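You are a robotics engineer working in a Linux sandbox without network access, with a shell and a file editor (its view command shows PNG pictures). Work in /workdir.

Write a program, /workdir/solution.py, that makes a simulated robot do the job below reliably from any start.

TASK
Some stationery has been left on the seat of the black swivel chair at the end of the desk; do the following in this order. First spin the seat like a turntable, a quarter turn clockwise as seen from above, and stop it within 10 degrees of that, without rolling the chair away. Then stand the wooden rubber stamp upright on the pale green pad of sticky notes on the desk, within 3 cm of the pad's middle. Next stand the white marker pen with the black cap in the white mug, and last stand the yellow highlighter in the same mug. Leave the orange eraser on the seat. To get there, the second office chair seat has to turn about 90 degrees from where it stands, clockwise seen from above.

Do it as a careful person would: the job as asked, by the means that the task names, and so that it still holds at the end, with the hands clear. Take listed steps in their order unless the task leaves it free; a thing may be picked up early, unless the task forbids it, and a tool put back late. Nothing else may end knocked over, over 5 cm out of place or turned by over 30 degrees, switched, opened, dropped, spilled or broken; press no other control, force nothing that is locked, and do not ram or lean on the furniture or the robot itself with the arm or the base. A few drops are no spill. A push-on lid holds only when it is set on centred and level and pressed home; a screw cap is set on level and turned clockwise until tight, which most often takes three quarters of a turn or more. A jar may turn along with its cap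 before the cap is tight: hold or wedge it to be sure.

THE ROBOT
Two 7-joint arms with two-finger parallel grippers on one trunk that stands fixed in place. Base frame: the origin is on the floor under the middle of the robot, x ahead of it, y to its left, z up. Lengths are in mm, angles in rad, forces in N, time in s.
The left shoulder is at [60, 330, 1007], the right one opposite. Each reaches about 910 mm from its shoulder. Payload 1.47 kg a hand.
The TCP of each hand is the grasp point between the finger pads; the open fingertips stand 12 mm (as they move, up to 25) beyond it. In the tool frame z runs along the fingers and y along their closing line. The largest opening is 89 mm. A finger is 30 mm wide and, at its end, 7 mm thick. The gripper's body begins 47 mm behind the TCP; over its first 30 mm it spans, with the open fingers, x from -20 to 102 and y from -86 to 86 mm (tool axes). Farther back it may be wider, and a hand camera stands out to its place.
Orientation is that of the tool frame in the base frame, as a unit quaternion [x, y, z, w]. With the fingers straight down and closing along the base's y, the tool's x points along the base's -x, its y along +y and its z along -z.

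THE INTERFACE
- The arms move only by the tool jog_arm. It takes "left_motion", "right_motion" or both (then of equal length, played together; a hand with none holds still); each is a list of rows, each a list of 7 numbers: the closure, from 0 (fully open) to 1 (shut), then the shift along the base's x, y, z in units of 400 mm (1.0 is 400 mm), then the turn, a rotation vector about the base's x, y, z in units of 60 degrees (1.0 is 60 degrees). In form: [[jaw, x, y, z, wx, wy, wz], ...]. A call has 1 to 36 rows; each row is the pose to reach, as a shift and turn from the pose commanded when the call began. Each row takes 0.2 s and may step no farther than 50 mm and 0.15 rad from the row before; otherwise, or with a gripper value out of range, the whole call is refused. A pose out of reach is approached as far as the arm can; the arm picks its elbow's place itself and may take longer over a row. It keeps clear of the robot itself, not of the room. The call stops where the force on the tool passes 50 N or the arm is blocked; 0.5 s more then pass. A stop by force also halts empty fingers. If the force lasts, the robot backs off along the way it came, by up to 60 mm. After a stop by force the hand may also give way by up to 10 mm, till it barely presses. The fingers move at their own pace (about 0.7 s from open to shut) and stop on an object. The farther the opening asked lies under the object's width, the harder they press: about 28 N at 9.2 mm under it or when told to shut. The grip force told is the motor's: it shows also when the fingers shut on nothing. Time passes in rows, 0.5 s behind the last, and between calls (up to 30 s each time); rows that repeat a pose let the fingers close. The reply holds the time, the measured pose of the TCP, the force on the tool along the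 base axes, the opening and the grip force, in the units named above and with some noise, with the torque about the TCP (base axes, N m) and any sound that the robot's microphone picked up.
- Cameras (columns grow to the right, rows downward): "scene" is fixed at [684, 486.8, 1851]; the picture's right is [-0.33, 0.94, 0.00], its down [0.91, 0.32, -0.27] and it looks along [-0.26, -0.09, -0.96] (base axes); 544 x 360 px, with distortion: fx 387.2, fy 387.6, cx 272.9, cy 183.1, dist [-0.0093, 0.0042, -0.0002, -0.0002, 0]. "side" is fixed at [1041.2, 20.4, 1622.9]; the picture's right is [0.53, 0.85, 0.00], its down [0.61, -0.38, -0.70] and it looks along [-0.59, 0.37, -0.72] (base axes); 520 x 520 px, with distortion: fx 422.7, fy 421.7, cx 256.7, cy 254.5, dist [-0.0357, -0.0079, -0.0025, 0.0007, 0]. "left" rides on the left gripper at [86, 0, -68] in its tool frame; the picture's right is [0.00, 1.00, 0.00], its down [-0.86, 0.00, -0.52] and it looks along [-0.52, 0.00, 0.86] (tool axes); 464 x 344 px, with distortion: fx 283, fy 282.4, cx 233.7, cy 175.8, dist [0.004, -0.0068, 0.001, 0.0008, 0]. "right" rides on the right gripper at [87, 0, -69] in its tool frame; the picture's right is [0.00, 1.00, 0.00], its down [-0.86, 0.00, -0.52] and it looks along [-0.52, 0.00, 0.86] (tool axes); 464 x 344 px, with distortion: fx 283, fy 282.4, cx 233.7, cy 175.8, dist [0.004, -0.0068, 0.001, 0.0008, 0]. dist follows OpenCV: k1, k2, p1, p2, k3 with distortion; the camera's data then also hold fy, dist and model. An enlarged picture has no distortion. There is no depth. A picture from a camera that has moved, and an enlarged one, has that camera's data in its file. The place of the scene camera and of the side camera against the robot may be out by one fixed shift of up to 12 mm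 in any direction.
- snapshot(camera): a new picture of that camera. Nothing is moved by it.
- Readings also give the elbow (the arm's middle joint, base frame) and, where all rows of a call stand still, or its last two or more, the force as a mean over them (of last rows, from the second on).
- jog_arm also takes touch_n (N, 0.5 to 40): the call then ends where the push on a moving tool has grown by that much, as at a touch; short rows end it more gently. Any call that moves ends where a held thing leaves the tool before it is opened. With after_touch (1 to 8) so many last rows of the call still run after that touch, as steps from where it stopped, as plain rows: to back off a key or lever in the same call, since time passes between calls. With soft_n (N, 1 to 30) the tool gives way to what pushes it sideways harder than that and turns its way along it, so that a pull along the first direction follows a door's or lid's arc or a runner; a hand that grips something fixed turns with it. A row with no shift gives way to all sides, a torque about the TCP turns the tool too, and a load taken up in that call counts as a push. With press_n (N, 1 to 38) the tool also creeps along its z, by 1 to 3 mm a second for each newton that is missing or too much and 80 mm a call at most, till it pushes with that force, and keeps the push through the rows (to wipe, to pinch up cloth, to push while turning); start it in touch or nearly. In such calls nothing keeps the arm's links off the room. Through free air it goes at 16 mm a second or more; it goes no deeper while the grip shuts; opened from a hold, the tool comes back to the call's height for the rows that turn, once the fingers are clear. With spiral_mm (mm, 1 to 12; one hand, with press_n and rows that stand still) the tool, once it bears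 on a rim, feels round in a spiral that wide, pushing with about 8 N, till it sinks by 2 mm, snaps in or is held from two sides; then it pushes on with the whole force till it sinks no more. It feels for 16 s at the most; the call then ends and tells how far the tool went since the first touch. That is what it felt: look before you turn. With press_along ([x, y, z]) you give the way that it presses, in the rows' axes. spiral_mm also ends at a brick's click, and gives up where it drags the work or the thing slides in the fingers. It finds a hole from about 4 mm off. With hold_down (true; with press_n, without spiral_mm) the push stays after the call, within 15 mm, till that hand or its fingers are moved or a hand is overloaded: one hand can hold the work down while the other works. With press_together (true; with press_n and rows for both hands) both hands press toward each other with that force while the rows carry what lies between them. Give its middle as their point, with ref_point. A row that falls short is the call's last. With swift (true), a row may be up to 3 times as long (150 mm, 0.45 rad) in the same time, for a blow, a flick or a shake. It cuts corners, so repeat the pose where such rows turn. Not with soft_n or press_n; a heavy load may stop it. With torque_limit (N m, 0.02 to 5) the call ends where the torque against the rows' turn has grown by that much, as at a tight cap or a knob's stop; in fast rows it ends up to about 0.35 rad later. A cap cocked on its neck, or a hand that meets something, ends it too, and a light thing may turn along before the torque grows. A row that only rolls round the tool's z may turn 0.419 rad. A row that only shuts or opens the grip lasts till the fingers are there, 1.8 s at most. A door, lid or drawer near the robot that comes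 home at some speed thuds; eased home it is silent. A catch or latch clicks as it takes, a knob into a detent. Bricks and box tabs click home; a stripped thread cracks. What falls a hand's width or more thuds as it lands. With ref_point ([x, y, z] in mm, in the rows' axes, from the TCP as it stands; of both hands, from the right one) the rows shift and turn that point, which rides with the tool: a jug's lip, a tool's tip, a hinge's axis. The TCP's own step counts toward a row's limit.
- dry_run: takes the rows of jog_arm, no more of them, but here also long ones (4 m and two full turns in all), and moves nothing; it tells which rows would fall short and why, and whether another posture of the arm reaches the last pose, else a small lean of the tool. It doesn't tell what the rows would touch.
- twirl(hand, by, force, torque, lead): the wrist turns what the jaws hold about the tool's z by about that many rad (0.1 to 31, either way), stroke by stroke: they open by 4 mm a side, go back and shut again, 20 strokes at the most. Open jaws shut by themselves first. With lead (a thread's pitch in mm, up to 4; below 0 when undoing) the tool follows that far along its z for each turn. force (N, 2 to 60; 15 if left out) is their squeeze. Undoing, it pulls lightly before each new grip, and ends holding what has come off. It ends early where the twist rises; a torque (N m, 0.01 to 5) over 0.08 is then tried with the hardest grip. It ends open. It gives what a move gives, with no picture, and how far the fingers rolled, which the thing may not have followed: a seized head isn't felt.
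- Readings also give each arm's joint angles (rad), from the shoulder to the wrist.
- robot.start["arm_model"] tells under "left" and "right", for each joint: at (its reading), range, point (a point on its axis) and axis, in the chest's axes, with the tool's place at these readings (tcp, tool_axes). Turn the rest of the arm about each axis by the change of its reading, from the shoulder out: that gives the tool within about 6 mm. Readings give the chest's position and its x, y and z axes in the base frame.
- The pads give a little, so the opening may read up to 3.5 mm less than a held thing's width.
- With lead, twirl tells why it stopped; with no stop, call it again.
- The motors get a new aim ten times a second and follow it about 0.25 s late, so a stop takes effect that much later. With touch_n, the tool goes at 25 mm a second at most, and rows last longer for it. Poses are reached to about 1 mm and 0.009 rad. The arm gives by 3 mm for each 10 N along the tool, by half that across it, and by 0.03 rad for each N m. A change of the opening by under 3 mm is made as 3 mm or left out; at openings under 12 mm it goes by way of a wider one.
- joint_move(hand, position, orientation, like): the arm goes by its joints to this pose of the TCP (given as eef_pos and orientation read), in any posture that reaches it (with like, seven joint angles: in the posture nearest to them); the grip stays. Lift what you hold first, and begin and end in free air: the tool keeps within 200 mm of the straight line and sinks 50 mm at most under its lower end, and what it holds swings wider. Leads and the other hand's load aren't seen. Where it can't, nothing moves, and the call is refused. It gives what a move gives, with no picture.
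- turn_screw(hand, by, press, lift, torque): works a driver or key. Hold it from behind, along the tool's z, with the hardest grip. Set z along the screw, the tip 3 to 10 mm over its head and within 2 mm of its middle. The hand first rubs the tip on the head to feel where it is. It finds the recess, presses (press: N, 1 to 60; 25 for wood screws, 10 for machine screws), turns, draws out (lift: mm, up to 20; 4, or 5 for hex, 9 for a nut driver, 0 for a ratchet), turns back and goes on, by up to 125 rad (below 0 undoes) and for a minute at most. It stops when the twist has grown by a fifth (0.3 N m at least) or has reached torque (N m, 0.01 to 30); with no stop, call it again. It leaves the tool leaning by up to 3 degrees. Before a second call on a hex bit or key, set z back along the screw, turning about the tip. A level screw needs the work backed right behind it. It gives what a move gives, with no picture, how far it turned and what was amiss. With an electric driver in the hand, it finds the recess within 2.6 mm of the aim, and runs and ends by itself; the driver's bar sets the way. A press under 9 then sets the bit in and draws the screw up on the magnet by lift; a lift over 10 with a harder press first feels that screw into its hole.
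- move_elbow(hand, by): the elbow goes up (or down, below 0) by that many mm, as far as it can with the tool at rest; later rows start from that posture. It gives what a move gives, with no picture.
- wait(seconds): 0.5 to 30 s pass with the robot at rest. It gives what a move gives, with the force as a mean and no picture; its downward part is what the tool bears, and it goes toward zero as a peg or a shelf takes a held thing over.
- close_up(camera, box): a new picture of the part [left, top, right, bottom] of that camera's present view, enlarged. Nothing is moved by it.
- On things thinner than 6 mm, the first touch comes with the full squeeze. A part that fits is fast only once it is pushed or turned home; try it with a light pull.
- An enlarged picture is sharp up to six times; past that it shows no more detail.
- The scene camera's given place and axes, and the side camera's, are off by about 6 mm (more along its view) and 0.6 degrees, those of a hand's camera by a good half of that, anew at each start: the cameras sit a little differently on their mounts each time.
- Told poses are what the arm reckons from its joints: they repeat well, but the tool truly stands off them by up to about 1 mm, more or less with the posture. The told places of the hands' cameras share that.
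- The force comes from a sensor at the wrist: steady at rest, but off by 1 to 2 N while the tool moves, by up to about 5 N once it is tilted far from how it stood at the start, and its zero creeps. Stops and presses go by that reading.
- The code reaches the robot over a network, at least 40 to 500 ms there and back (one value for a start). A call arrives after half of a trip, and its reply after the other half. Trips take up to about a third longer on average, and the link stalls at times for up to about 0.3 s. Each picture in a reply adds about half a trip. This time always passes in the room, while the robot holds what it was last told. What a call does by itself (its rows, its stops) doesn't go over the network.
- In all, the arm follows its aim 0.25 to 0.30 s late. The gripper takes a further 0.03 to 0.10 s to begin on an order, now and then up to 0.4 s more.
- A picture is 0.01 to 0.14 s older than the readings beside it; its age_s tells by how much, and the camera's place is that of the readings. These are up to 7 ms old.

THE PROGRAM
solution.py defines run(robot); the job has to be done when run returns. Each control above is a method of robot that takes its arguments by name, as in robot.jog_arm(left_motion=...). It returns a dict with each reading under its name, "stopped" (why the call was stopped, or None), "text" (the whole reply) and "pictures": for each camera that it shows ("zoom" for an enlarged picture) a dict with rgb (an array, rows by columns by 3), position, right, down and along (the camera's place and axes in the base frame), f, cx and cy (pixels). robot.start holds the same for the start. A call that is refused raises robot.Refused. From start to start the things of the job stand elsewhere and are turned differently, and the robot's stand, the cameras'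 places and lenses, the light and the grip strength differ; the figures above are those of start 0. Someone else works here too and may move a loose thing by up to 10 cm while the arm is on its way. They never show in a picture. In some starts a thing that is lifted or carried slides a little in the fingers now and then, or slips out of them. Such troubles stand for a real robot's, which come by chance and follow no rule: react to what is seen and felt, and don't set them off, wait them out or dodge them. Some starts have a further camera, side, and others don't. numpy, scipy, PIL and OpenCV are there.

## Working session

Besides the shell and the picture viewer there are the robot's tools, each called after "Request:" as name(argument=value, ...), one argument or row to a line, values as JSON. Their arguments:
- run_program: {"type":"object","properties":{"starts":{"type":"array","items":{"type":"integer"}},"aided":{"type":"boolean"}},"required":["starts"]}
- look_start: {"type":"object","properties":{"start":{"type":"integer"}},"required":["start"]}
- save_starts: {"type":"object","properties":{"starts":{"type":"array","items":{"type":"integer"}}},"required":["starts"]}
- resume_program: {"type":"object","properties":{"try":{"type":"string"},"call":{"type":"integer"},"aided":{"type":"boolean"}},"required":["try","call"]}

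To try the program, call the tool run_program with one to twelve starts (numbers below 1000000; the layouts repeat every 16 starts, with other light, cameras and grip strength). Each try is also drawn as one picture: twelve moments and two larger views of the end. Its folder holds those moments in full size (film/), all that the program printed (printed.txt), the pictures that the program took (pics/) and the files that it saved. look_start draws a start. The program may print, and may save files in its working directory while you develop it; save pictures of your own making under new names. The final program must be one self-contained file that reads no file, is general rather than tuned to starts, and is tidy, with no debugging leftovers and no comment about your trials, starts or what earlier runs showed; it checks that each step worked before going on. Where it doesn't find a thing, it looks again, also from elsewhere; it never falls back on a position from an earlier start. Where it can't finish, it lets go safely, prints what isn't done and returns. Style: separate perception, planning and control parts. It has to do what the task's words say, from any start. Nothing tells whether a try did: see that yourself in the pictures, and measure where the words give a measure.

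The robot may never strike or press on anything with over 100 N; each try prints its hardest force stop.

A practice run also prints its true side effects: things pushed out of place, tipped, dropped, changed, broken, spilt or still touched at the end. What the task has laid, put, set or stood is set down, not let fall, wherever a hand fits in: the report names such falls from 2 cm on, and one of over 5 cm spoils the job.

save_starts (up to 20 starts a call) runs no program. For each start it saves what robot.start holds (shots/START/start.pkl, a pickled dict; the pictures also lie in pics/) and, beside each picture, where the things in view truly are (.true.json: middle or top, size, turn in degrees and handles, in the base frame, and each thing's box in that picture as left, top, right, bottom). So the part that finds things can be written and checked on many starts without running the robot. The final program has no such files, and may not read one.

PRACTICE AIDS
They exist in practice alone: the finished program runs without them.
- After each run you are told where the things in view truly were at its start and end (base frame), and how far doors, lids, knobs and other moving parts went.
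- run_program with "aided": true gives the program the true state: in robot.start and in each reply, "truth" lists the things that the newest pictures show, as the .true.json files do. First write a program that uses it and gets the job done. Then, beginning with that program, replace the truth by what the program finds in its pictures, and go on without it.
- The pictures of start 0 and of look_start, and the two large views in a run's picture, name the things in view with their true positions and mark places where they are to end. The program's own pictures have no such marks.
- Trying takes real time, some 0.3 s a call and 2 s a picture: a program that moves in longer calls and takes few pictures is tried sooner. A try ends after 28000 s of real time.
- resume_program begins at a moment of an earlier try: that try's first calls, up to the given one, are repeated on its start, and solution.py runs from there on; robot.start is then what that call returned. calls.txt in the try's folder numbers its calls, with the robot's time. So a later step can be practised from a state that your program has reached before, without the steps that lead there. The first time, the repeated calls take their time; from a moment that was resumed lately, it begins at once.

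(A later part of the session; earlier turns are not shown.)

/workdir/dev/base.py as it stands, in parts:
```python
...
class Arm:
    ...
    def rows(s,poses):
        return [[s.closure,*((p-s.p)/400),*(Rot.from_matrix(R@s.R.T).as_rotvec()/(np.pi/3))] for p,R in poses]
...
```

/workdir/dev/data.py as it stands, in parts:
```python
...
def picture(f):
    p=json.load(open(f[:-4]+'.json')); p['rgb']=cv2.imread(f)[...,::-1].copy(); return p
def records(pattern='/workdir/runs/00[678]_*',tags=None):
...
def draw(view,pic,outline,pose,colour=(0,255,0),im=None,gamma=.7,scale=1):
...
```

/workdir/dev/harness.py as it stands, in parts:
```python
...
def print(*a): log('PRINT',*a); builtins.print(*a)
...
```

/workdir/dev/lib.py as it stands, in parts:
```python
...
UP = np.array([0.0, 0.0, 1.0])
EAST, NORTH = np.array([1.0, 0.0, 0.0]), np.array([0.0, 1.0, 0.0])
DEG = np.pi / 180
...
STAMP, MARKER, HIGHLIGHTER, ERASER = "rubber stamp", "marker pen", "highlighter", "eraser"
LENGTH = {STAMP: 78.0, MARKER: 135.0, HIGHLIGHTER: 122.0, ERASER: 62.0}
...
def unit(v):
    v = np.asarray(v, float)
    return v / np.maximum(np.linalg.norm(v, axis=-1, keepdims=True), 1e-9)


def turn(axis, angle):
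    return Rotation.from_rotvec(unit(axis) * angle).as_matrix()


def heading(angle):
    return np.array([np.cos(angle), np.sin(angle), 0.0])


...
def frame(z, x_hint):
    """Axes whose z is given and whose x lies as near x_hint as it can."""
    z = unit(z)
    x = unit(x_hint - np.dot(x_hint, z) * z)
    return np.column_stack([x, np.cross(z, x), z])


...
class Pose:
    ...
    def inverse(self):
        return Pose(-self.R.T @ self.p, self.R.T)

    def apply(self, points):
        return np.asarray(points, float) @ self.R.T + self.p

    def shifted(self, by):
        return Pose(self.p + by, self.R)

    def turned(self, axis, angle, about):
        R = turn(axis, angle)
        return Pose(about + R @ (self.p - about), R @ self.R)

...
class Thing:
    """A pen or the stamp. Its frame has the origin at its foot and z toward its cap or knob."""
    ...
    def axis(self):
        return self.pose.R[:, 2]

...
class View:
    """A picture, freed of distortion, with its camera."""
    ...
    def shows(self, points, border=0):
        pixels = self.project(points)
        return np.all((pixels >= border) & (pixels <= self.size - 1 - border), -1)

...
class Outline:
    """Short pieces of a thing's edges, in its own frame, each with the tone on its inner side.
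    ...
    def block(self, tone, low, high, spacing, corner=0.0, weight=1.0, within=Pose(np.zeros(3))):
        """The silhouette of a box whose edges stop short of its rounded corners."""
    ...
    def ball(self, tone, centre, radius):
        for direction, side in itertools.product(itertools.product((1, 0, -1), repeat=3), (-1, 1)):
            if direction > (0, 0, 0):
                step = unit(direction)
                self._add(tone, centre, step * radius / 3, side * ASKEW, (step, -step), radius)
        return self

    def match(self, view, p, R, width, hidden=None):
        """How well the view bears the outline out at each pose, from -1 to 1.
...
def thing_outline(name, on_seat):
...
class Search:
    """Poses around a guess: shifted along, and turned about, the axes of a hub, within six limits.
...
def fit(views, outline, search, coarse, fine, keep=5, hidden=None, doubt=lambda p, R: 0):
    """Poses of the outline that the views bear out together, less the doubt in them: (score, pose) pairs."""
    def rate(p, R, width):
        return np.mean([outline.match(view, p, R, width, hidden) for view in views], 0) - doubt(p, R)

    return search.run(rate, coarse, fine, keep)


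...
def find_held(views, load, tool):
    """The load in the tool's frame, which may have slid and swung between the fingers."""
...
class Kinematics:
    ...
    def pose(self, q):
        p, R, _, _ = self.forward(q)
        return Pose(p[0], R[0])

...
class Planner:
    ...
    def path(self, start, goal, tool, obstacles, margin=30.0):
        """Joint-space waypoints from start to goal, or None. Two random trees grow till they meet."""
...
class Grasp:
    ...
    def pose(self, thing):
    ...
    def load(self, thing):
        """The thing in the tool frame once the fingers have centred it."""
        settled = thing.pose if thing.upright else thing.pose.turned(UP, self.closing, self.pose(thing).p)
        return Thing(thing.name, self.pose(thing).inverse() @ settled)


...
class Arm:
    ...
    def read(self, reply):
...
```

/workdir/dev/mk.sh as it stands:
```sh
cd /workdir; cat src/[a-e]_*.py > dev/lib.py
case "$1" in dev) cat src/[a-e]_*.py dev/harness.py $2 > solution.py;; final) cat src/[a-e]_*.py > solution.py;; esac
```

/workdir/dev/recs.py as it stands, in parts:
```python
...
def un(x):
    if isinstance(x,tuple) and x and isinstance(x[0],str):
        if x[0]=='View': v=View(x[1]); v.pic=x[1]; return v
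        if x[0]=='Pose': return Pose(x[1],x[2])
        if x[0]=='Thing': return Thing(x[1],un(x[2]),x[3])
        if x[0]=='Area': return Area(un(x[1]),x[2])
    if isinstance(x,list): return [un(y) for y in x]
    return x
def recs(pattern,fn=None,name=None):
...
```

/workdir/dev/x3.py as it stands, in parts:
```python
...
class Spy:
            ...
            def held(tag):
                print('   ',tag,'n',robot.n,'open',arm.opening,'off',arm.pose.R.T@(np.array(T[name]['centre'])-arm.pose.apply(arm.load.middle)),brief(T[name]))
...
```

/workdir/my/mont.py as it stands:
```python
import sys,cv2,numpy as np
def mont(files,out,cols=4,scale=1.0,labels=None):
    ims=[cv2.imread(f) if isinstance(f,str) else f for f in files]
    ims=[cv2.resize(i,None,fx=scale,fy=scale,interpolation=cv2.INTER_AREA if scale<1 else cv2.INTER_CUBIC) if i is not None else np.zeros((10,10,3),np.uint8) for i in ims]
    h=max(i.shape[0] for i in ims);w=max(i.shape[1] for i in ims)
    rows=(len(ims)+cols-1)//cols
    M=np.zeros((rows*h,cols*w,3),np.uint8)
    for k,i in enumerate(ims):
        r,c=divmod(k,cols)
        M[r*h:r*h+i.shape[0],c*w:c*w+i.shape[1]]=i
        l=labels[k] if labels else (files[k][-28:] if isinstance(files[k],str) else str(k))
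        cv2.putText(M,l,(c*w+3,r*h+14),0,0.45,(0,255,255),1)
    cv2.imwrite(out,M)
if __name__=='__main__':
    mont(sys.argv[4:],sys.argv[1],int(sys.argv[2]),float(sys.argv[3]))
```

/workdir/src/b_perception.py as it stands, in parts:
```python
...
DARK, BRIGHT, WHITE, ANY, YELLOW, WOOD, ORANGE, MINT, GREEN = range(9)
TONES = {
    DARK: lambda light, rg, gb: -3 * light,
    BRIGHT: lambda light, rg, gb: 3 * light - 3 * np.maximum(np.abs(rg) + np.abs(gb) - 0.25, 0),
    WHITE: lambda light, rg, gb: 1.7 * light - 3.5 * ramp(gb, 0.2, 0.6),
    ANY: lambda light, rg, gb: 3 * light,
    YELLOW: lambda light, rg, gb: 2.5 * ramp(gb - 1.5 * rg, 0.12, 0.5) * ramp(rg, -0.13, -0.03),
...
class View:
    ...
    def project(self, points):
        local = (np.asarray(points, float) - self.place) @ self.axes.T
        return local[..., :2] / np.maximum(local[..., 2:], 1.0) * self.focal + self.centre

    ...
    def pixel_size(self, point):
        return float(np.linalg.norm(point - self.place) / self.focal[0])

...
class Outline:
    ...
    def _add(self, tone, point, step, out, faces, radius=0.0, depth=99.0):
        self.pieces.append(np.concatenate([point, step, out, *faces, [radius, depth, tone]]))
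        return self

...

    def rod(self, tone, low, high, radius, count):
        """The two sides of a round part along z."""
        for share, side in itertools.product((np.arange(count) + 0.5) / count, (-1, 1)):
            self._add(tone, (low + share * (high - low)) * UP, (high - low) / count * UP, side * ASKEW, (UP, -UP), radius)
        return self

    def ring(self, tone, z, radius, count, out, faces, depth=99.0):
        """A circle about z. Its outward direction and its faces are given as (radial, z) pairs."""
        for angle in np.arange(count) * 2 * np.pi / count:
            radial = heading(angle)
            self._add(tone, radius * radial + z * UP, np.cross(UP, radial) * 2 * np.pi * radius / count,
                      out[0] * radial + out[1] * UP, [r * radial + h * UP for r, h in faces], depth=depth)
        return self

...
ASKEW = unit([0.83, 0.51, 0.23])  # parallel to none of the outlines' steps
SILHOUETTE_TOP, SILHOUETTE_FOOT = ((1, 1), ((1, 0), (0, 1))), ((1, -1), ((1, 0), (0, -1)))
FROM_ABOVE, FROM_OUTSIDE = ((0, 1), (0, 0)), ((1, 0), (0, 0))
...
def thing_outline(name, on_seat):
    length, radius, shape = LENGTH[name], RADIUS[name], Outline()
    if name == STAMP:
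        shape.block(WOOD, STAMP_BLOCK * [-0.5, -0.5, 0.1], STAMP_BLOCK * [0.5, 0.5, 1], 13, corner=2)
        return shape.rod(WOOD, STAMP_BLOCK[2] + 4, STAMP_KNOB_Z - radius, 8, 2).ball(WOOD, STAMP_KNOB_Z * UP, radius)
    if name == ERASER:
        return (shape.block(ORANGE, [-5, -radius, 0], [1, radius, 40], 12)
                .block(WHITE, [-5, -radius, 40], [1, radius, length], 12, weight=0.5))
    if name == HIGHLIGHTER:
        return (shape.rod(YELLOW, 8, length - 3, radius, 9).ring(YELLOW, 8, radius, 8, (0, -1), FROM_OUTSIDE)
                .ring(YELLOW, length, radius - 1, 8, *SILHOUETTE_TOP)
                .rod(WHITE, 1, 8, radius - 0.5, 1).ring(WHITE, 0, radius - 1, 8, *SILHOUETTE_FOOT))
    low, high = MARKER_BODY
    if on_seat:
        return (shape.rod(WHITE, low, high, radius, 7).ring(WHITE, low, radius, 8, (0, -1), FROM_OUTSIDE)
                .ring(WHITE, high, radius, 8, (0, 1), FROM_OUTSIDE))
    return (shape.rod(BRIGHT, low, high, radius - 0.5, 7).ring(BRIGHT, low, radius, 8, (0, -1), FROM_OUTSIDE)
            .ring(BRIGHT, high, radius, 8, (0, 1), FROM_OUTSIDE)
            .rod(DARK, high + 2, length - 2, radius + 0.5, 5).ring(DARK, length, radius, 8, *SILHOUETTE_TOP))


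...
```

View /tmp/b.png

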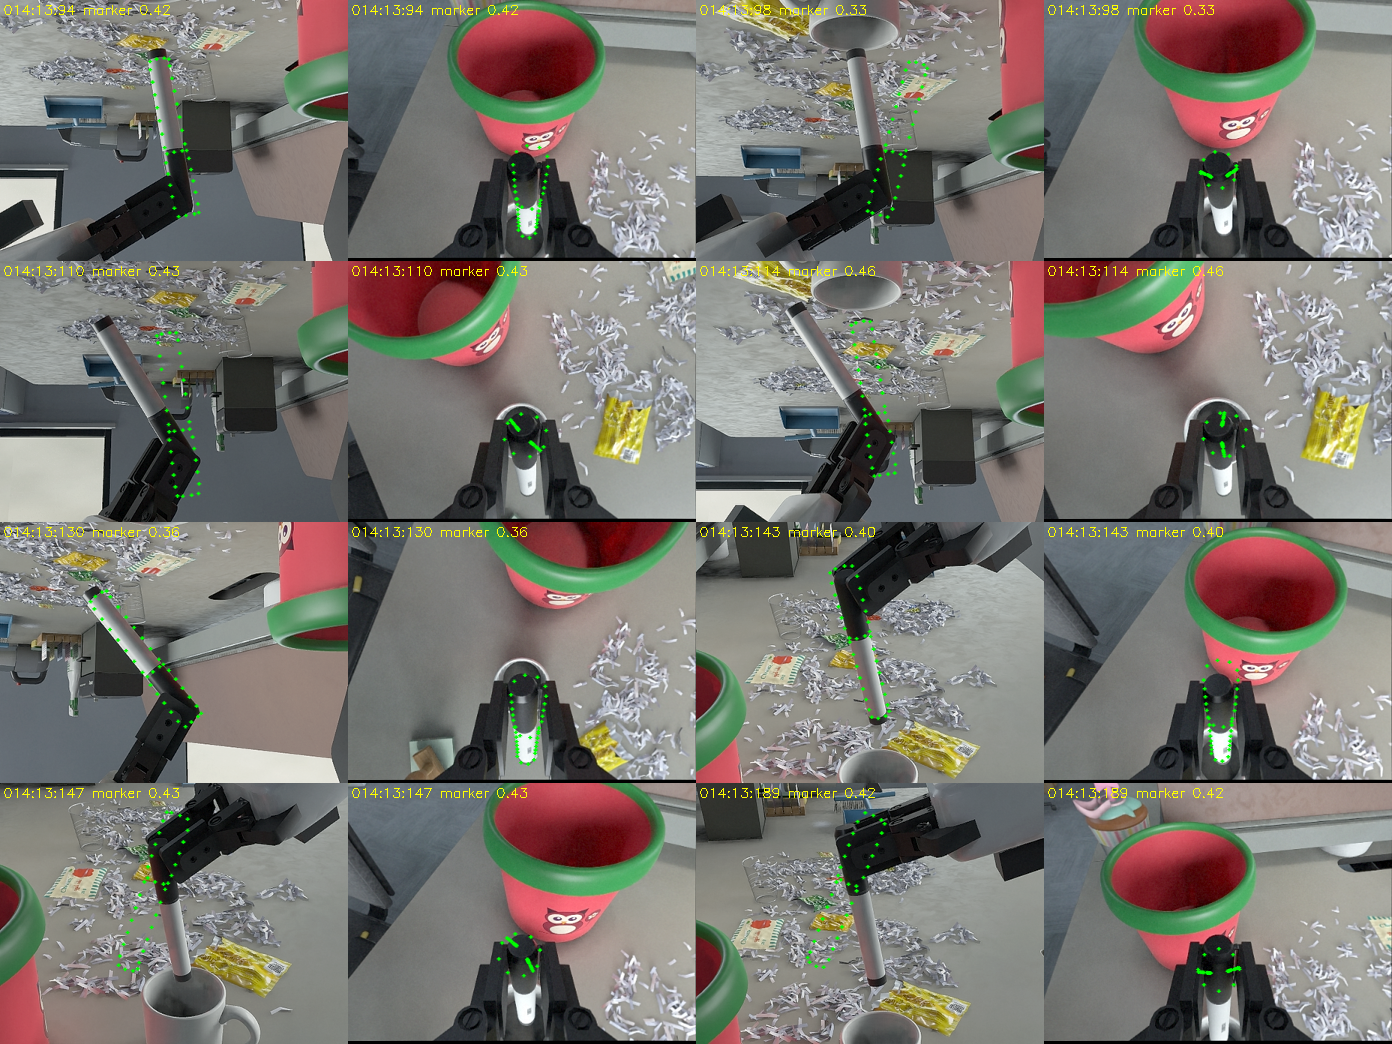

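```bash
cd /workdir; cat dev/t19.py; cat my/show.py | head -40; ls my dev
```

```text
import lib,re
from lib import *
from data import *
import time,sys
last={}
def spy(fits,least):
    last['s'],last['p']=max(fits,key=lambda p:p[0]); last['all']=fits; return last['p']
lib.surest=spy
rng=np.random.default_rng(0); rows=[]; ims=[]; lab=[]; t0=time.time()
E=records(tags=('over',)); both=sys.argv[1]=='both'
for k,e in enumerate(E):
    if e['cam']!='right' or not e['zoom']: continue
    st=e['state']; tool=Pose(np.array(st['left_eef_pos']),Rotation.from_quat(st['left_orientation']).as_matrix())
    name=min((STAMP,MARKER,HIGHLIGHTER),key=lambda n:np.linalg.norm(np.array(e['T'][n]['centre'])-tool.p)); t=e['T'][name]; c=np.array(t['centre'])
    if np.linalg.norm(c-tool.p)>80 or name not in e['seen']: continue
    cl=tool.inverse().apply(c); A=np.array([tool.R@[np.cos(a),0,np.sin(a)] for a in np.arange(0,6.28,.005)])
    if name==STAMP:
        up=unit(tool.p+5*tool.R[:,2]-c) if t['tilt']>4 else UP; Rs=[frame(up,heading(t['yaw']*DEG))]
    else:
        A=A[np.abs(np.arcsin(A[:,2])/DEG-t['tilt'])<.3]
        if not len(A): continue
        P=c+A*(45 if name==MARKER else 49); up=A[np.abs((P-tool.p)@tool.R[:,2]-14).argmin()]; Rs=[frame(up,EAST),frame(-up,EAST)]
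    p=picture(e['file']); v=View(p); vs=[v]+([View(picture(E[k-2]['file']))] if both else []); res=[]
    sw,sh=rng.uniform(-.22,.22),rng.uniform(-1,1,3)*[8,0,5]
    for R in Rs:
        true=Thing(name,Pose(c-R[:,2]*LENGTH[name]/2,R))
        g=(tool.inverse()@true.pose).turned(NORTH,sw,np.zeros(3)).shifted(sh)
        got=find_held(vs,Thing(name,g),tool); res.append((last['s'],Thing(name,tool@got.pose),true))
    sc,w,true=max(res,key=lambda r:r[0])
    foot=lambda th: min(th.pose.p,th.pose.apply([0,0,LENGTH[name]]),key=lambda p:p[2])
    d=foot(w)-foot(true); ang=np.arccos(min(1,w.axis@true.axis))/DEG
    rows.append((name,sc,np.linalg.norm(d[:2]),abs(d[2]),ang))
    if sc<.25 or np.linalg.norm(d[:2])>9 or abs(d[2])>12 or ang>8: ims+=[draw(v,p,thing_outline(name,False),w.pose)]; lab.append('%s %.2f xy %.0f z %.0f a %.0f'%(e['id'],*rows[-1][1:]))
print(sys.argv[1],(time.time()-t0)/len(rows),'score xy z ang')
for key in sorted({r[0] for r in rows}):
    R=np.array([r[1:] for r in rows if r[0]==key]); print(key,len(R),*np.percentile(R,[0,50,90,100],axis=0).T)
print(len(ims))
if ims: mont(ims[:15],f'../my/m_{sys.argv[1]}.png',5,.8,lab)
import sys,json,glob; sys.path.insert(0,'/workdir/my')
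from mont import mont
def entries(run):
    E=[json.loads(l) for l in open(run+'/truth.jsonl')]
    F=sorted(f for f in glob.glob(run+'/pics/*.png') if not f.split('/')[-1].startswith('000_'))
    for e,f in zip(E,F): e['file']=f; e['run']=run
    return [e for e in E if 'file' in e]
if __name__=='__main__':
    E=[e for r in sys.argv[1].split(',') for e in entries(r) if e['tag'] in sys.argv[2].split(',')]
    if len(sys.argv)>5: E=eval('E['+sys.argv[5]+']')
    mont([e['file'] for e in E],'/workdir/my/m1.png',int(sys.argv[3]),float(sys.argv[4]),[f"{e['run'][-7:]} {e['file'][-12:-4]} {e['tag']} {e['cam']}" for e in E])
dev:
base.py
data.py
harness.py
lib.py
mk.sh
o1
o2
recs.py
rect.py
spy.py
t1.py
t10.py
t11.py
t12.py
t13.py
t14.py
t15.py
t16.py
t17.py
t18.py
t19.py
t2.py
t20.py
t3.py
t4.py
t5.py
t6.py
t7.py
t8.py
t9.py
x1.py
x2.py
x3.py
x4.py

my:
m1.png
m2.png
m3.png
m_both.png
m_chair.png
m_e.png
m_h.png
m_m.png
m_mug.png
m_one.png
m_s.png
mont.py
show.py
tab.py
```

```bash
cd /workdir; cat > dev/held_data.py <<'E'
# builds /tmp/held.pkl: dicts with pics, tool, name, true (world), guess (tool frame)
from recs import *
from data import records, picture
import lib
def truth_axis(name,t,tool):
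    c=np.array(t['centre']); A=np.array([tool.R@[np.cos(a),0,np.sin(a)] for a in np.arange(0,6.28,.005)])
    if name==STAMP:
        up=unit(tool.p+5*tool.R[:,2]-c) if t['tilt']>4 else UP; return frame(up,heading(t['yaw']*DEG))
    e=np.abs(np.arcsin(A[:,2])/DEG-t['tilt']); A=A[e<e.min()+.3]
    P=c+A*(45 if name==MARKER else 49); up=A[np.abs((P-tool.p)@tool.R[:,2]-14).argmin()]; return frame(up,EAST)
out=[]
if __name__=='__main__':
  import os
  if not os.path.exists('/workdir/dev/held_old.pkl'):
    E=records(tags=('over',))
    for k,e in enumerate(E):
        if e['cam']!='right' or not e['zoom']: continue
        st=e['state']; tool=Pose(np.array(st['left_eef_pos']),Rotation.from_quat(st['left_orientation']).as_matrix())
        name=min((STAMP,MARKER,HIGHLIGHTER),key=lambda n:np.linalg.norm(np.array(e['T'][n]['centre'])-tool.p)); t=e['T'][name]; c=np.array(t['centre'])
        if np.linalg.norm(c-tool.p)>80 or name not in e['seen']: continue
        R=truth_axis(name,t,tool); pics=[picture(e['file']),picture(E[k-2]['file'])]
        Rs=[R] if name==STAMP else [R,frame(-R[:,2],EAST)]
        sc=lambda R: max(thing_outline(name,False).match(View(pics[0]),c-R[:,2]*LENGTH[name]/2+np.random.default_rng(0).normal(size=(300,3))*3,np.tile(R,(300,1,1)),2))
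        R=max(Rs,key=sc)
        out.append(dict(id=e['id'],pics=pics,tool=(tool.p,tool.R),name=name,true=(c-R[:,2]*LENGTH[name]/2,R)))
    pickle.dump(out,open('/workdir/dev/held_old.pkl','wb'))
  out=pickle.load(open('/workdir/dev/held_old.pkl','rb'))
  for r in recs(sys.argv[1] if len(sys.argv)>1 else '0[1-9][0-9]_*','find_held'):
    a=r['args']; load=un(a[1]); tool=un(a[2]); t=r['T'].get(load.name)
    if t is None: continue
    c=np.array(t['centre'])
    if np.linalg.norm(c-tool.p)>80: continue
    R=truth_axis(load.name,t,tool)
    if load.name!=STAMP and R[:,2]@(tool.R@load.axis)<0: R=frame(-R[:,2],EAST)
    out.append(dict(id=r['id'],pics=[v[1] for v in a[0]],tool=(tool.p,tool.R),name=load.name,true=(c-R[:,2]*LENGTH[load.name]/2,R)))
  print(len(out)); pickle.dump(out,open('/tmp/held.pkl','wb'))
E
cat > dev/held.py <<'E'
from recs import *
import lib,time
last={}
def spy(fits,least):
    last['s'],last['p']=max(fits,key=lambda p:p[0]); last['all']=fits; return last['p']
lib.surest=spy
rng=np.random.default_rng(0); rows=[]; ims=[]; lab=[]; t0=time.time()
D=pickle.load(open('/tmp/held.pkl','rb'))
nv=int(sys.argv[1]); which=sys.argv[2] if len(sys.argv)>2 else 'rmh'
for d in D:
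    name=d['name']
    if name[0] not in which: continue
    tool=Pose(*d['tool']); true=Thing(name,Pose(*d['true'])); vs=[View(p) for p in d['pics'][:nv]]
    sw,sh=rng.uniform(-.22,.22),rng.uniform(-1,1,3)*[8,0,5]
    g=(tool.inverse()@true.pose).turned(NORTH,sw,np.zeros(3)).shifted(sh)
    got=find_held(vs,Thing(name,g),tool); sc=last['s']; w=Thing(name,tool@got.pose)
    foot=lambda th: min(th.pose.p,th.pose.apply([0,0,LENGTH[name]]),key=lambda p:p[2])
    e=foot(w)-foot(true); ang=np.arccos(min(1,w.axis@true.axis))/DEG
    # best wrong
    wrong=max([s for s,p in last['all'] if np.linalg.norm(foot(Thing(name,p))-foot(true))>18]+[0])
    rows.append((name,sc,np.linalg.norm(e[:2]),abs(e[2]),ang,wrong,sc-wrong))
    if sc<float(sys.argv[3] if len(sys.argv)>3 else .25) or np.linalg.norm(e[:2])>10 or abs(e[2])>12 or ang>8 or sc-wrong<.08: ims+=[draw(vs[0],d['pics'][0],thing_outline(name,False),w.pose,scale=464/vs[0].size[0])]; lab.append('%s %.2f xy %.0f z %.0f a %.0f w %.2f'%(d['id'],*rows[-1][1:6]))
np.set_printoptions(precision=2)
print('%.2fs'%((time.time()-t0)/len(rows)),'score xy z ang wrong margin')
for key in sorted({r[0] for r in rows}):
    R=np.array([r[1:] for r in rows if r[0]==key]); print(key[:6],len(R),*np.percentile(R,[0,50,90,100],axis=0).T)
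print(len(ims))
if ims: mont(ims[:16],'/tmp/a.png',4,.75,lab)
E
cd dev; python3 held_data.py; python3 held.py 1; python3 held.py 2
```

```text
124
0.12s score xy z ang wrong margin
highli 20 [0.49 0.59 0.67 0.68] [ 1.01  5.06 21.38 26.67] [0.08 2.9  7.75 8.53] [ 0.06  1.04 15.25 17.49] [0.   0.   0.5  0.51] [0.   0.57 0.64 0.67]
marker 77 [0.12 0.41 0.65 0.72] [ 0.53  6.65 29.7  53.12] [ 0.32  4.14 11.73 19.48] [ 0.12  2.42 14.45 21.99] [0.   0.28 0.38 0.61] [0.   0.07 0.65 0.72]
rubber 27 [0.21 0.26 0.37 0.44] [ 0.53  4.26  6.72 18.52] [0.63 3.84 7.33 9.83] [ 0.08  3.05  6.46 24.26] [0.   0.   0.05 0.21] [0.   0.26 0.37 0.44]
62
0.23s score xy z ang wrong margin
highli 20 [0.33 0.51 0.58 0.6 ] [ 1.6   4.76 19.28 26.04] [0.08 4.03 8.02 9.57] [ 0.07  1.59 13.86 17.54] [0.   0.   0.37 0.42] [0.   0.49 0.58 0.6 ]
marker 77 [0.17 0.42 0.52 0.62] [ 1.41  8.16 68.4  77.88] [ 0.2   6.43 21.49 30.62] [ 0.09  5.98 33.53 39.13] [0.   0.35 0.45 0.57] [0.   0.02 0.5  0.62]
rubber 27 [0.24 0.31 0.38 0.44] [1.22 3.38 5.53 6.63] [ 0.07  3.63  8.19 10.63] [ 0.02  2.27  6.78 14.1 ] [0.   0.   0.   0.18] [0.07 0.31 0.38 0.44]
59
```

```bash
cd /workdir/dev; python3 held.py 1 hm 0.1 >/dev/null
```

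```text
(no output)
```

View /tmp/a.png

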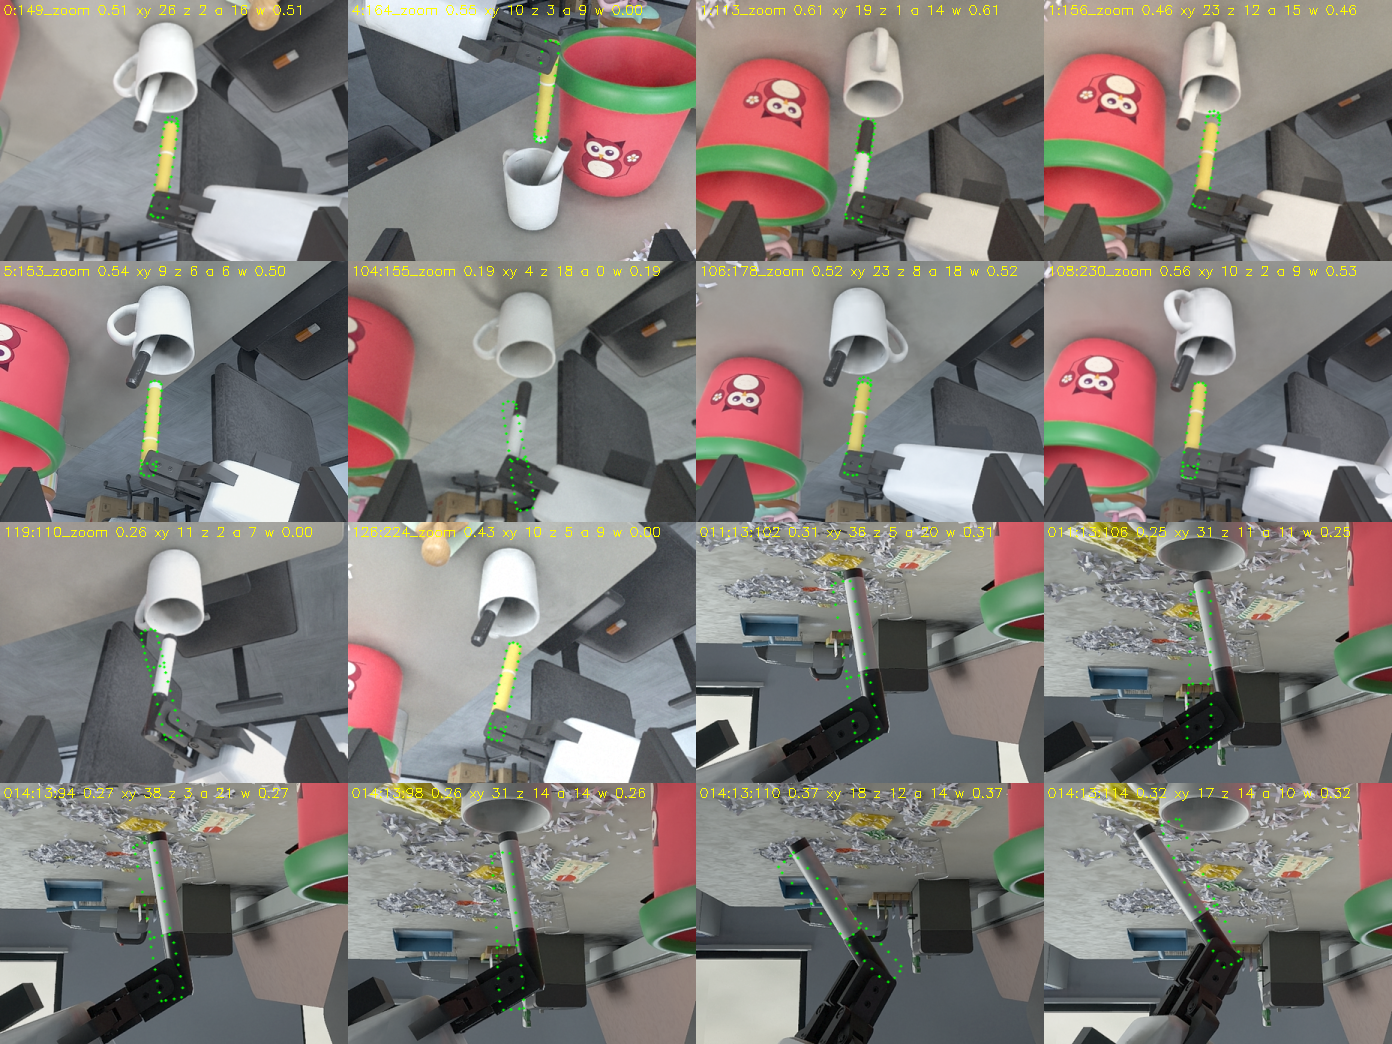

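```bash
cd /workdir; python3 - <<'E'
s=open('src/b_perception.py').read()
s=s.replace('''    def rod(self, tone, low, high, radius, count):
        """The two sides of a round part along z."""
        for share, side in itertools.product((np.arange(count) + 0.5) / count, (-1, 1)):
            self._add(tone, (low + share * (high - low)) * UP, (high - low) / count * UP, side * ASKEW, (UP, -UP), radius)
        return self

    def ring(self, tone, z, radius, count, out, faces, depth=99.0):''','''    def rod(self, tone, low, high, radius, count, weight=1.0):
        """The two sides of a round part along z."""
        for share, side in itertools.product((np.arange(count) + 0.5) / count, (-1, 1)):
            self._add(tone, (low + share * (high - low)) * UP, weight * (high - low) / count * UP, side * ASKEW, (UP, -UP), radius)
        return self

    def ring(self, tone, z, radius, count, out, faces, depth=99.0, weight=1.0):''')
s=s.replace("np.cross(UP, radial) * 2 * np.pi * radius / count,","np.cross(UP, radial) * weight * 2 * np.pi * radius / count,")
s=s.replace('''    return (shape.rod(BRIGHT, low, high, radius - 0.5, 7).ring(BRIGHT, low, radius, 8, (0, -1), FROM_OUTSIDE)
            .ring(BRIGHT, high, radius, 8, (0, 1), FROM_OUTSIDE)
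            .rod(DARK, high + 2, length - 2, radius + 0.5, 5).ring(DARK, length, radius, 8, *SILHOUETTE_TOP))
''','''    return (shape.rod(ANY, low, high, radius, 7, weight=W[0]).ring(BRIGHT, low, radius, 12, (0, -1), FROM_OUTSIDE, weight=W[1])
            .ring(BRIGHT, high, radius, 12, (0, 1), FROM_OUTSIDE, weight=W[1])
            .rod(DARK, 1, low - 1, radius, 1, weight=W[2]).ring(DARK, 0, radius, 12, *SILHOUETTE_FOOT, depth=low / 2, weight=W[3])
            .rod(DARK, high + 2, length - 2, radius + 0.5, 5).ring(DARK, length, radius, 8, *SILHOUETTE_TOP))
W=[1,3,3,1.5]
''')
open('src/b_perception.py','w').write(s)
s=open('dev/held_data.py').read()
s=s.replace("""        Rs=[R] if name==STAMP else [R,frame(-R[:,2],EAST)]
        sc=lambda R: max(thing_outline(name,False).match(View(pics[0]),c-R[:,2]*LENGTH[name]/2+np.random.default_rng(0).normal(size=(300,3))*3,np.tile(R,(300,1,1)),2))
        R=max(Rs,key=sc)
""","""        R=best_axis(name,t,tool,pics[0],R)
""")
s=s.replace("""    if load.name!=STAMP and R[:,2]@(tool.R@load.axis)<0: R=frame(-R[:,2],EAST)
""","""    R=best_axis(load.name,t,tool,a[0][0][1],R,tool.R@load.axis)
""")
s=s.replace("out=[]\n","""def best_axis(name,t,tool,pic,R,sense=None):
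    if name==STAMP: return R
    c=np.array(t['centre']); A=np.array([tool.R@[np.cos(a),0,np.sin(a)] for a in np.arange(0,6.28,.01)])
    e=np.abs(np.arcsin(A[:,2])/DEG-t['tilt']); A=A[e<e.min()+.5]; A=np.concatenate([A,-A])
    if sense is not None: A=A[A@sense>0]
    v=View(pic); o=thing_outline(name,False); N=np.random.default_rng(0).normal(size=(1500,3))*3
    sc=lambda R: max(o.match(v,c-R[:,2]*LENGTH[name]/2+N,np.tile(R,(len(N),1,1)),2))
    return max([frame(a,EAST) for a in A],key=sc)
out=[]
""",1)
open('dev/held_data.py','w').write(s)
s=open('dev/held.py').read()
s=s.replace("D=pickle","import os\nif 'W' in os.environ: lib.W[:]=eval(os.environ['W'])\nD=pickle")
open('dev/held.py','w').write(s)
E
sh dev/mk.sh; cd dev; rm held_old.pkl; python3 held_data.py; for w in [1,3,3,1.5] [.5,3,3,1.5] [1,5,5,2] [1,2,2,1] [1,5,1,1]; do echo $w; W=$w python3 held.py 1 m; done;  python3 held.py 1 hm 0.2
```

```text
124
[1,3,3,1.5]
0.17s score xy z ang wrong margin
marker 77 [0.39 0.63 0.7  0.76] [ 0.96  4.4   7.03 11.01] [0.08 2.62 4.79 6.03] [0.   1.34 3.58 7.97] [0.   0.24 0.42 0.52] [0.01 0.37 0.67 0.76]
1
[.5,3,3,1.5]
0.17s score xy z ang wrong margin
marker 77 [0.43 0.62 0.68 0.74] [ 0.93  4.41  7.12 22.53] [ 0.12  2.98  4.88 17.78] [ 0.01  1.23  4.01 16.33] [0.   0.27 0.41 0.51] [0.   0.38 0.65 0.74]
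1
[1,5,5,2]
0.17s score xy z ang wrong margin
marker 77 [0.37 0.66 0.73 0.77] [ 1.03  4.45  7.44 13.72] [0.01 2.47 5.04 7.6 ] [0.01 1.33 3.91 7.39] [0.   0.27 0.44 0.53] [0.01 0.44 0.71 0.77]
1
[1,2,2,1]
0.17s score xy z ang wrong margin
marker 77 [0.4  0.6  0.68 0.74] [0.45 4.37 6.79 9.08] [ 0.03  2.55  4.68 11.26] [0.02 1.18 3.38 8.24] [0.   0.   0.4  0.52] [0.02 0.52 0.66 0.74]
3
[1,5,1,1]
0.18s score xy z ang wrong margin
marker 77 [0.41 0.66 0.73 0.78] [ 0.79  4.55  7.05 10.67] [0.03 2.53 5.22 7.04] [0.   1.23 3.78 6.77] [0.   0.   0.44 0.54] [0.1  0.59 0.72 0.78]
2
0.16s score xy z ang wrong margin
highli 20 [0.42 0.61 0.68 0.68] [0.68 4.02 5.57 9.89] [0.39 3.3  5.94 8.83] [0.03 0.35 0.85 9.19] [0.   0.   0.51 0.54] [0.03 0.6  0.66 0.68]
marker 77 [0.39 0.63 0.7  0.76] [ 1.05  4.02  6.63 14.12] [0.2  2.76 4.85 7.94] [0.03 1.26 3.7  8.51] [0.   0.   0.42 0.51] [0.01 0.54 0.69 0.76]
5
```

View /tmp/a.png

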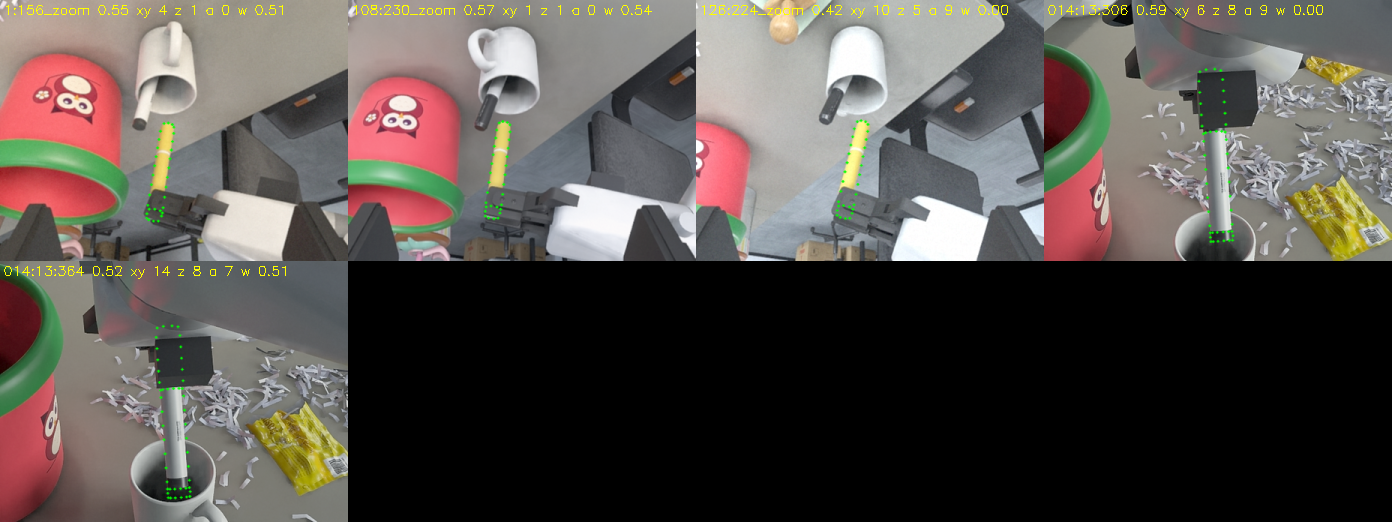

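```bash
cd /workdir; python3 - <<'E'
s=open('src/b_perception.py').read()
s=s.replace('''    return (shape.rod(ANY, low, high, radius, 7, weight=W[0]).ring(BRIGHT, low, radius, 12, (0, -1), FROM_OUTSIDE, weight=W[1])
            .ring(BRIGHT, high, radius, 12, (0, 1), FROM_OUTSIDE, weight=W[1])
            .rod(DARK, 1, low - 1, radius, 1, weight=W[2]).ring(DARK, 0, radius, 12, *SILHOUETTE_FOOT, depth=low / 2, weight=W[3])
            .rod(DARK, high + 2, length - 2, radius + 0.5, 5).ring(DARK, length, radius, 8, *SILHOUETTE_TOP))
W=[1,3,3,1.5]
''','''    return (shape.rod(ANY, low, high, radius, 7).ring(BRIGHT, low, radius, 12, (0, -1), FROM_OUTSIDE, weight=5)
            .ring(BRIGHT, high, radius, 12, (0, 1), FROM_OUTSIDE, weight=5)
            .rod(DARK, 1, low - 1, radius, 1).ring(DARK, 0, radius, 12, *SILHOUETTE_FOOT, depth=low / 2)
            .rod(DARK, high + 2, length - 2, radius + 0.5, 5).ring(DARK, length, radius, 8, *SILHOUETTE_TOP))
''')
s=s.replace('''    def rod(self, tone, low, high, radius, count, weight=1.0):''','''    def rod(self, tone, low, high, radius, count):''').replace("weight * (high - low) / count * UP","(high - low) / count * UP")
open('src/b_perception.py','w').write(s)
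E
sh dev/mk.sh; cd dev; python3 - <<'E'
from recs import *
D=[d for d in pickle.load(open('/tmp/held.pkl','rb')) if d['name']==STAMP]
ims=[]
for d in D[:21:3]+D[-6::2]:
    v=View(d['pics'][0]); tool=Pose(*d['tool']); true=Pose(*d['true'])
    got=find_held([v],Thing(STAMP,tool.inverse()@true),tool)
    s=3*464/v.size[0]*min(1,v.pixel_size(true.p)/1.0)
    im=draw(v,d['pics'][0],thing_outline(STAMP,False),tool@got.pose,scale=s,gamma=.8)
    t=cv2.resize(np.clip(TONES[WOOD](*v.colour)*100,0,255).astype(np.uint8),None,fx=s,fy=s)
    c=(v.project(true.apply([0,0,35]))*s).astype(int)
    crop=lambda x: cv2.getRectSubPix(x,(270,330),(float(c[0]),float(c[1])))
    ims+=[crop(im),cv2.cvtColor(crop(t),cv2.COLOR_GRAY2BGR)]
mont(ims,'/tmp/a.png',6,.85,['']*len(ims))
E
```

```text
(no output)
```

View /tmp/a.png

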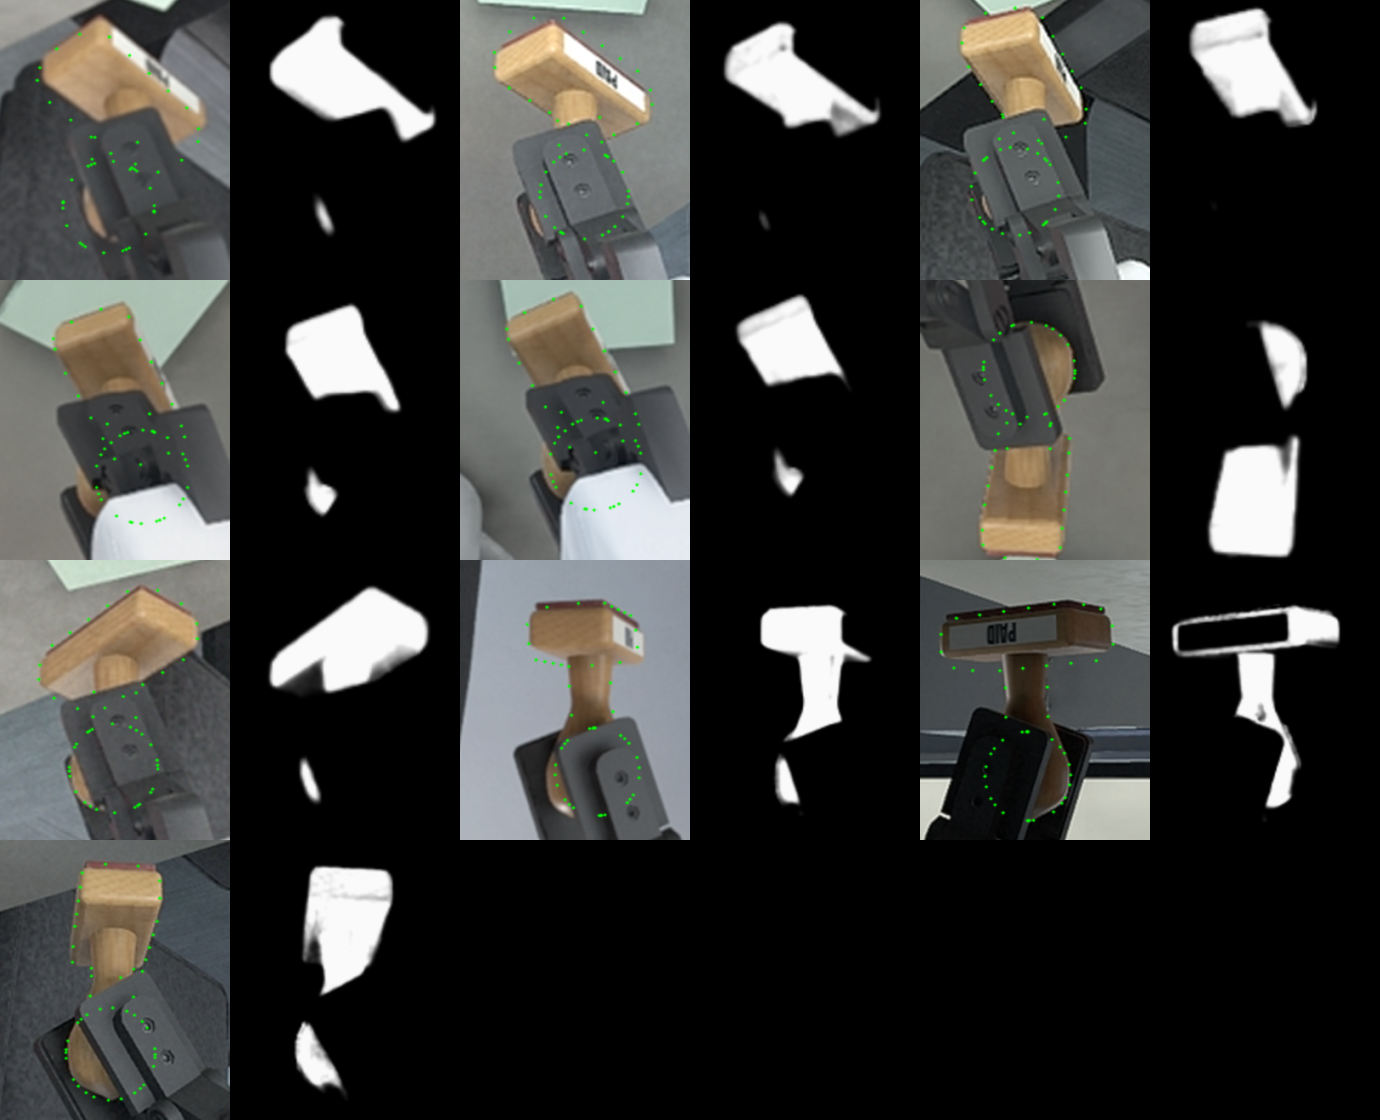

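```bash
cd /workdir/dev; cat > /tmp/s1.py <<'E'
import sys; sys.path.insert(0,'/workdir/dev')
from recs import *
from data import records,picture
import lib
D=[(View(d['pics'][k]),Pose(*d['true'])) for d in pickle.load(open('/tmp/held.pkl','rb')) if d['name']==STAMP for k in (0,)]
S=[]
for r in recs('01*','find_resting',[STAMP]):
    t=r['T'][STAMP]; S.append((un(r['args'][0])[0],Pose(np.array(t['centre'])-39*UP,turn(UP,t['yaw']*DEG))))
for e in records(tags=('hover','near'))[:]:
    t=e['T'].get(STAMP)
    if t and STAMP in e['seen'] and t['tilt']<2 and not e['zoom'] and len(S)<50:
        v=View(picture(e['file'])); p=Pose(np.array(t['centre'])-39*UP,turn(UP,t['yaw']*DEG))
        if v.shows(p.p,40) and np.linalg.norm(v.place-p.p)<330: S.append((v,p))
print(len(D),len(S))
def outline(L,Wd,z0,z1,nr,kz,kr):
    return Outline().block(WOOD,[-L/2,-Wd/2,z0],[L/2,Wd/2,z1],13,corner=2).rod(WOOD,z1+4,kz-kr-4,nr,2).ball(WOOD,kz*UP,kr)
def score(par):
    o=outline(*par); out=[]
    for SS in (D,S):
        out.append(np.mean([fit([v],o,Search(p,p,(7,7,7,0,0,0),40),4,1.5,1)[0][0] for v,p in SS]))
    return out
par=[62,28,2,20,8,62,16]; best=score(par); print(par,best)
for it in range(2):
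  for i,st in enumerate([2,1.5,1.5,2,1,2,1]):
    for sg in (-1,1):
        while True:
            q=list(par); q[i]+=sg*st; s=score(q)
            if sum(s)>sum(best)+.001: par,best=q,s
            else: break
  print(par,best)
E
python3 /tmp/s1.py
```

```text
27 50
[62, 28, 2, 20, 8, 62, 16] [np.float64(0.3696853678535532), np.float64(0.5863244944810867)]
[60, 28, 6.5, 20, 8, 62, 15] [np.float64(0.4125740373576129), np.float64(0.5939062470197678)]
[60, 28, 6.5, 20, 7, 64, 15] [np.float64(0.4187936716609531), np.float64(0.5948449403047562)]
```

```bash
cd /workdir; sed -i 's/^STAMP_BLOCK = .*/STAMP_BLOCK = np.array([60.0, 28.0, 20.0])/' src/a_common.py
sed -i 's/STAMP_BLOCK \* \[-0.5, -0.5, 0.1\]/STAMP_BLOCK * [-0.5, -0.5, 0.3]/; s/STAMP_KNOB_Z - radius, 8, 2)/STAMP_KNOB_Z - radius - 3, 7, 2)/' src/b_perception.py; sh dev/mk.sh; cd dev; python3 held.py 2 r .2; python3 held.py 1 r .25
```

```text
0.19s score xy z ang wrong margin
rubber 27 [0.21 0.33 0.42 0.46] [1.   3.02 4.62 6.84] [ 0.27  4.06  7.98 11.01] [ 0.42  2.62  5.82 12.3 ] [0. 0. 0. 0.] [0.21 0.33 0.42 0.46]
2
0.10s score xy z ang wrong margin
rubber 27 [0.24 0.31 0.41 0.48] [ 0.78  3.91  5.91 16.33] [ 0.69  3.26  8.66 13.67] [ 0.12  2.14  9.38 18.74] [0.   0.   0.   0.25] [0.   0.31 0.41 0.48]
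6
```

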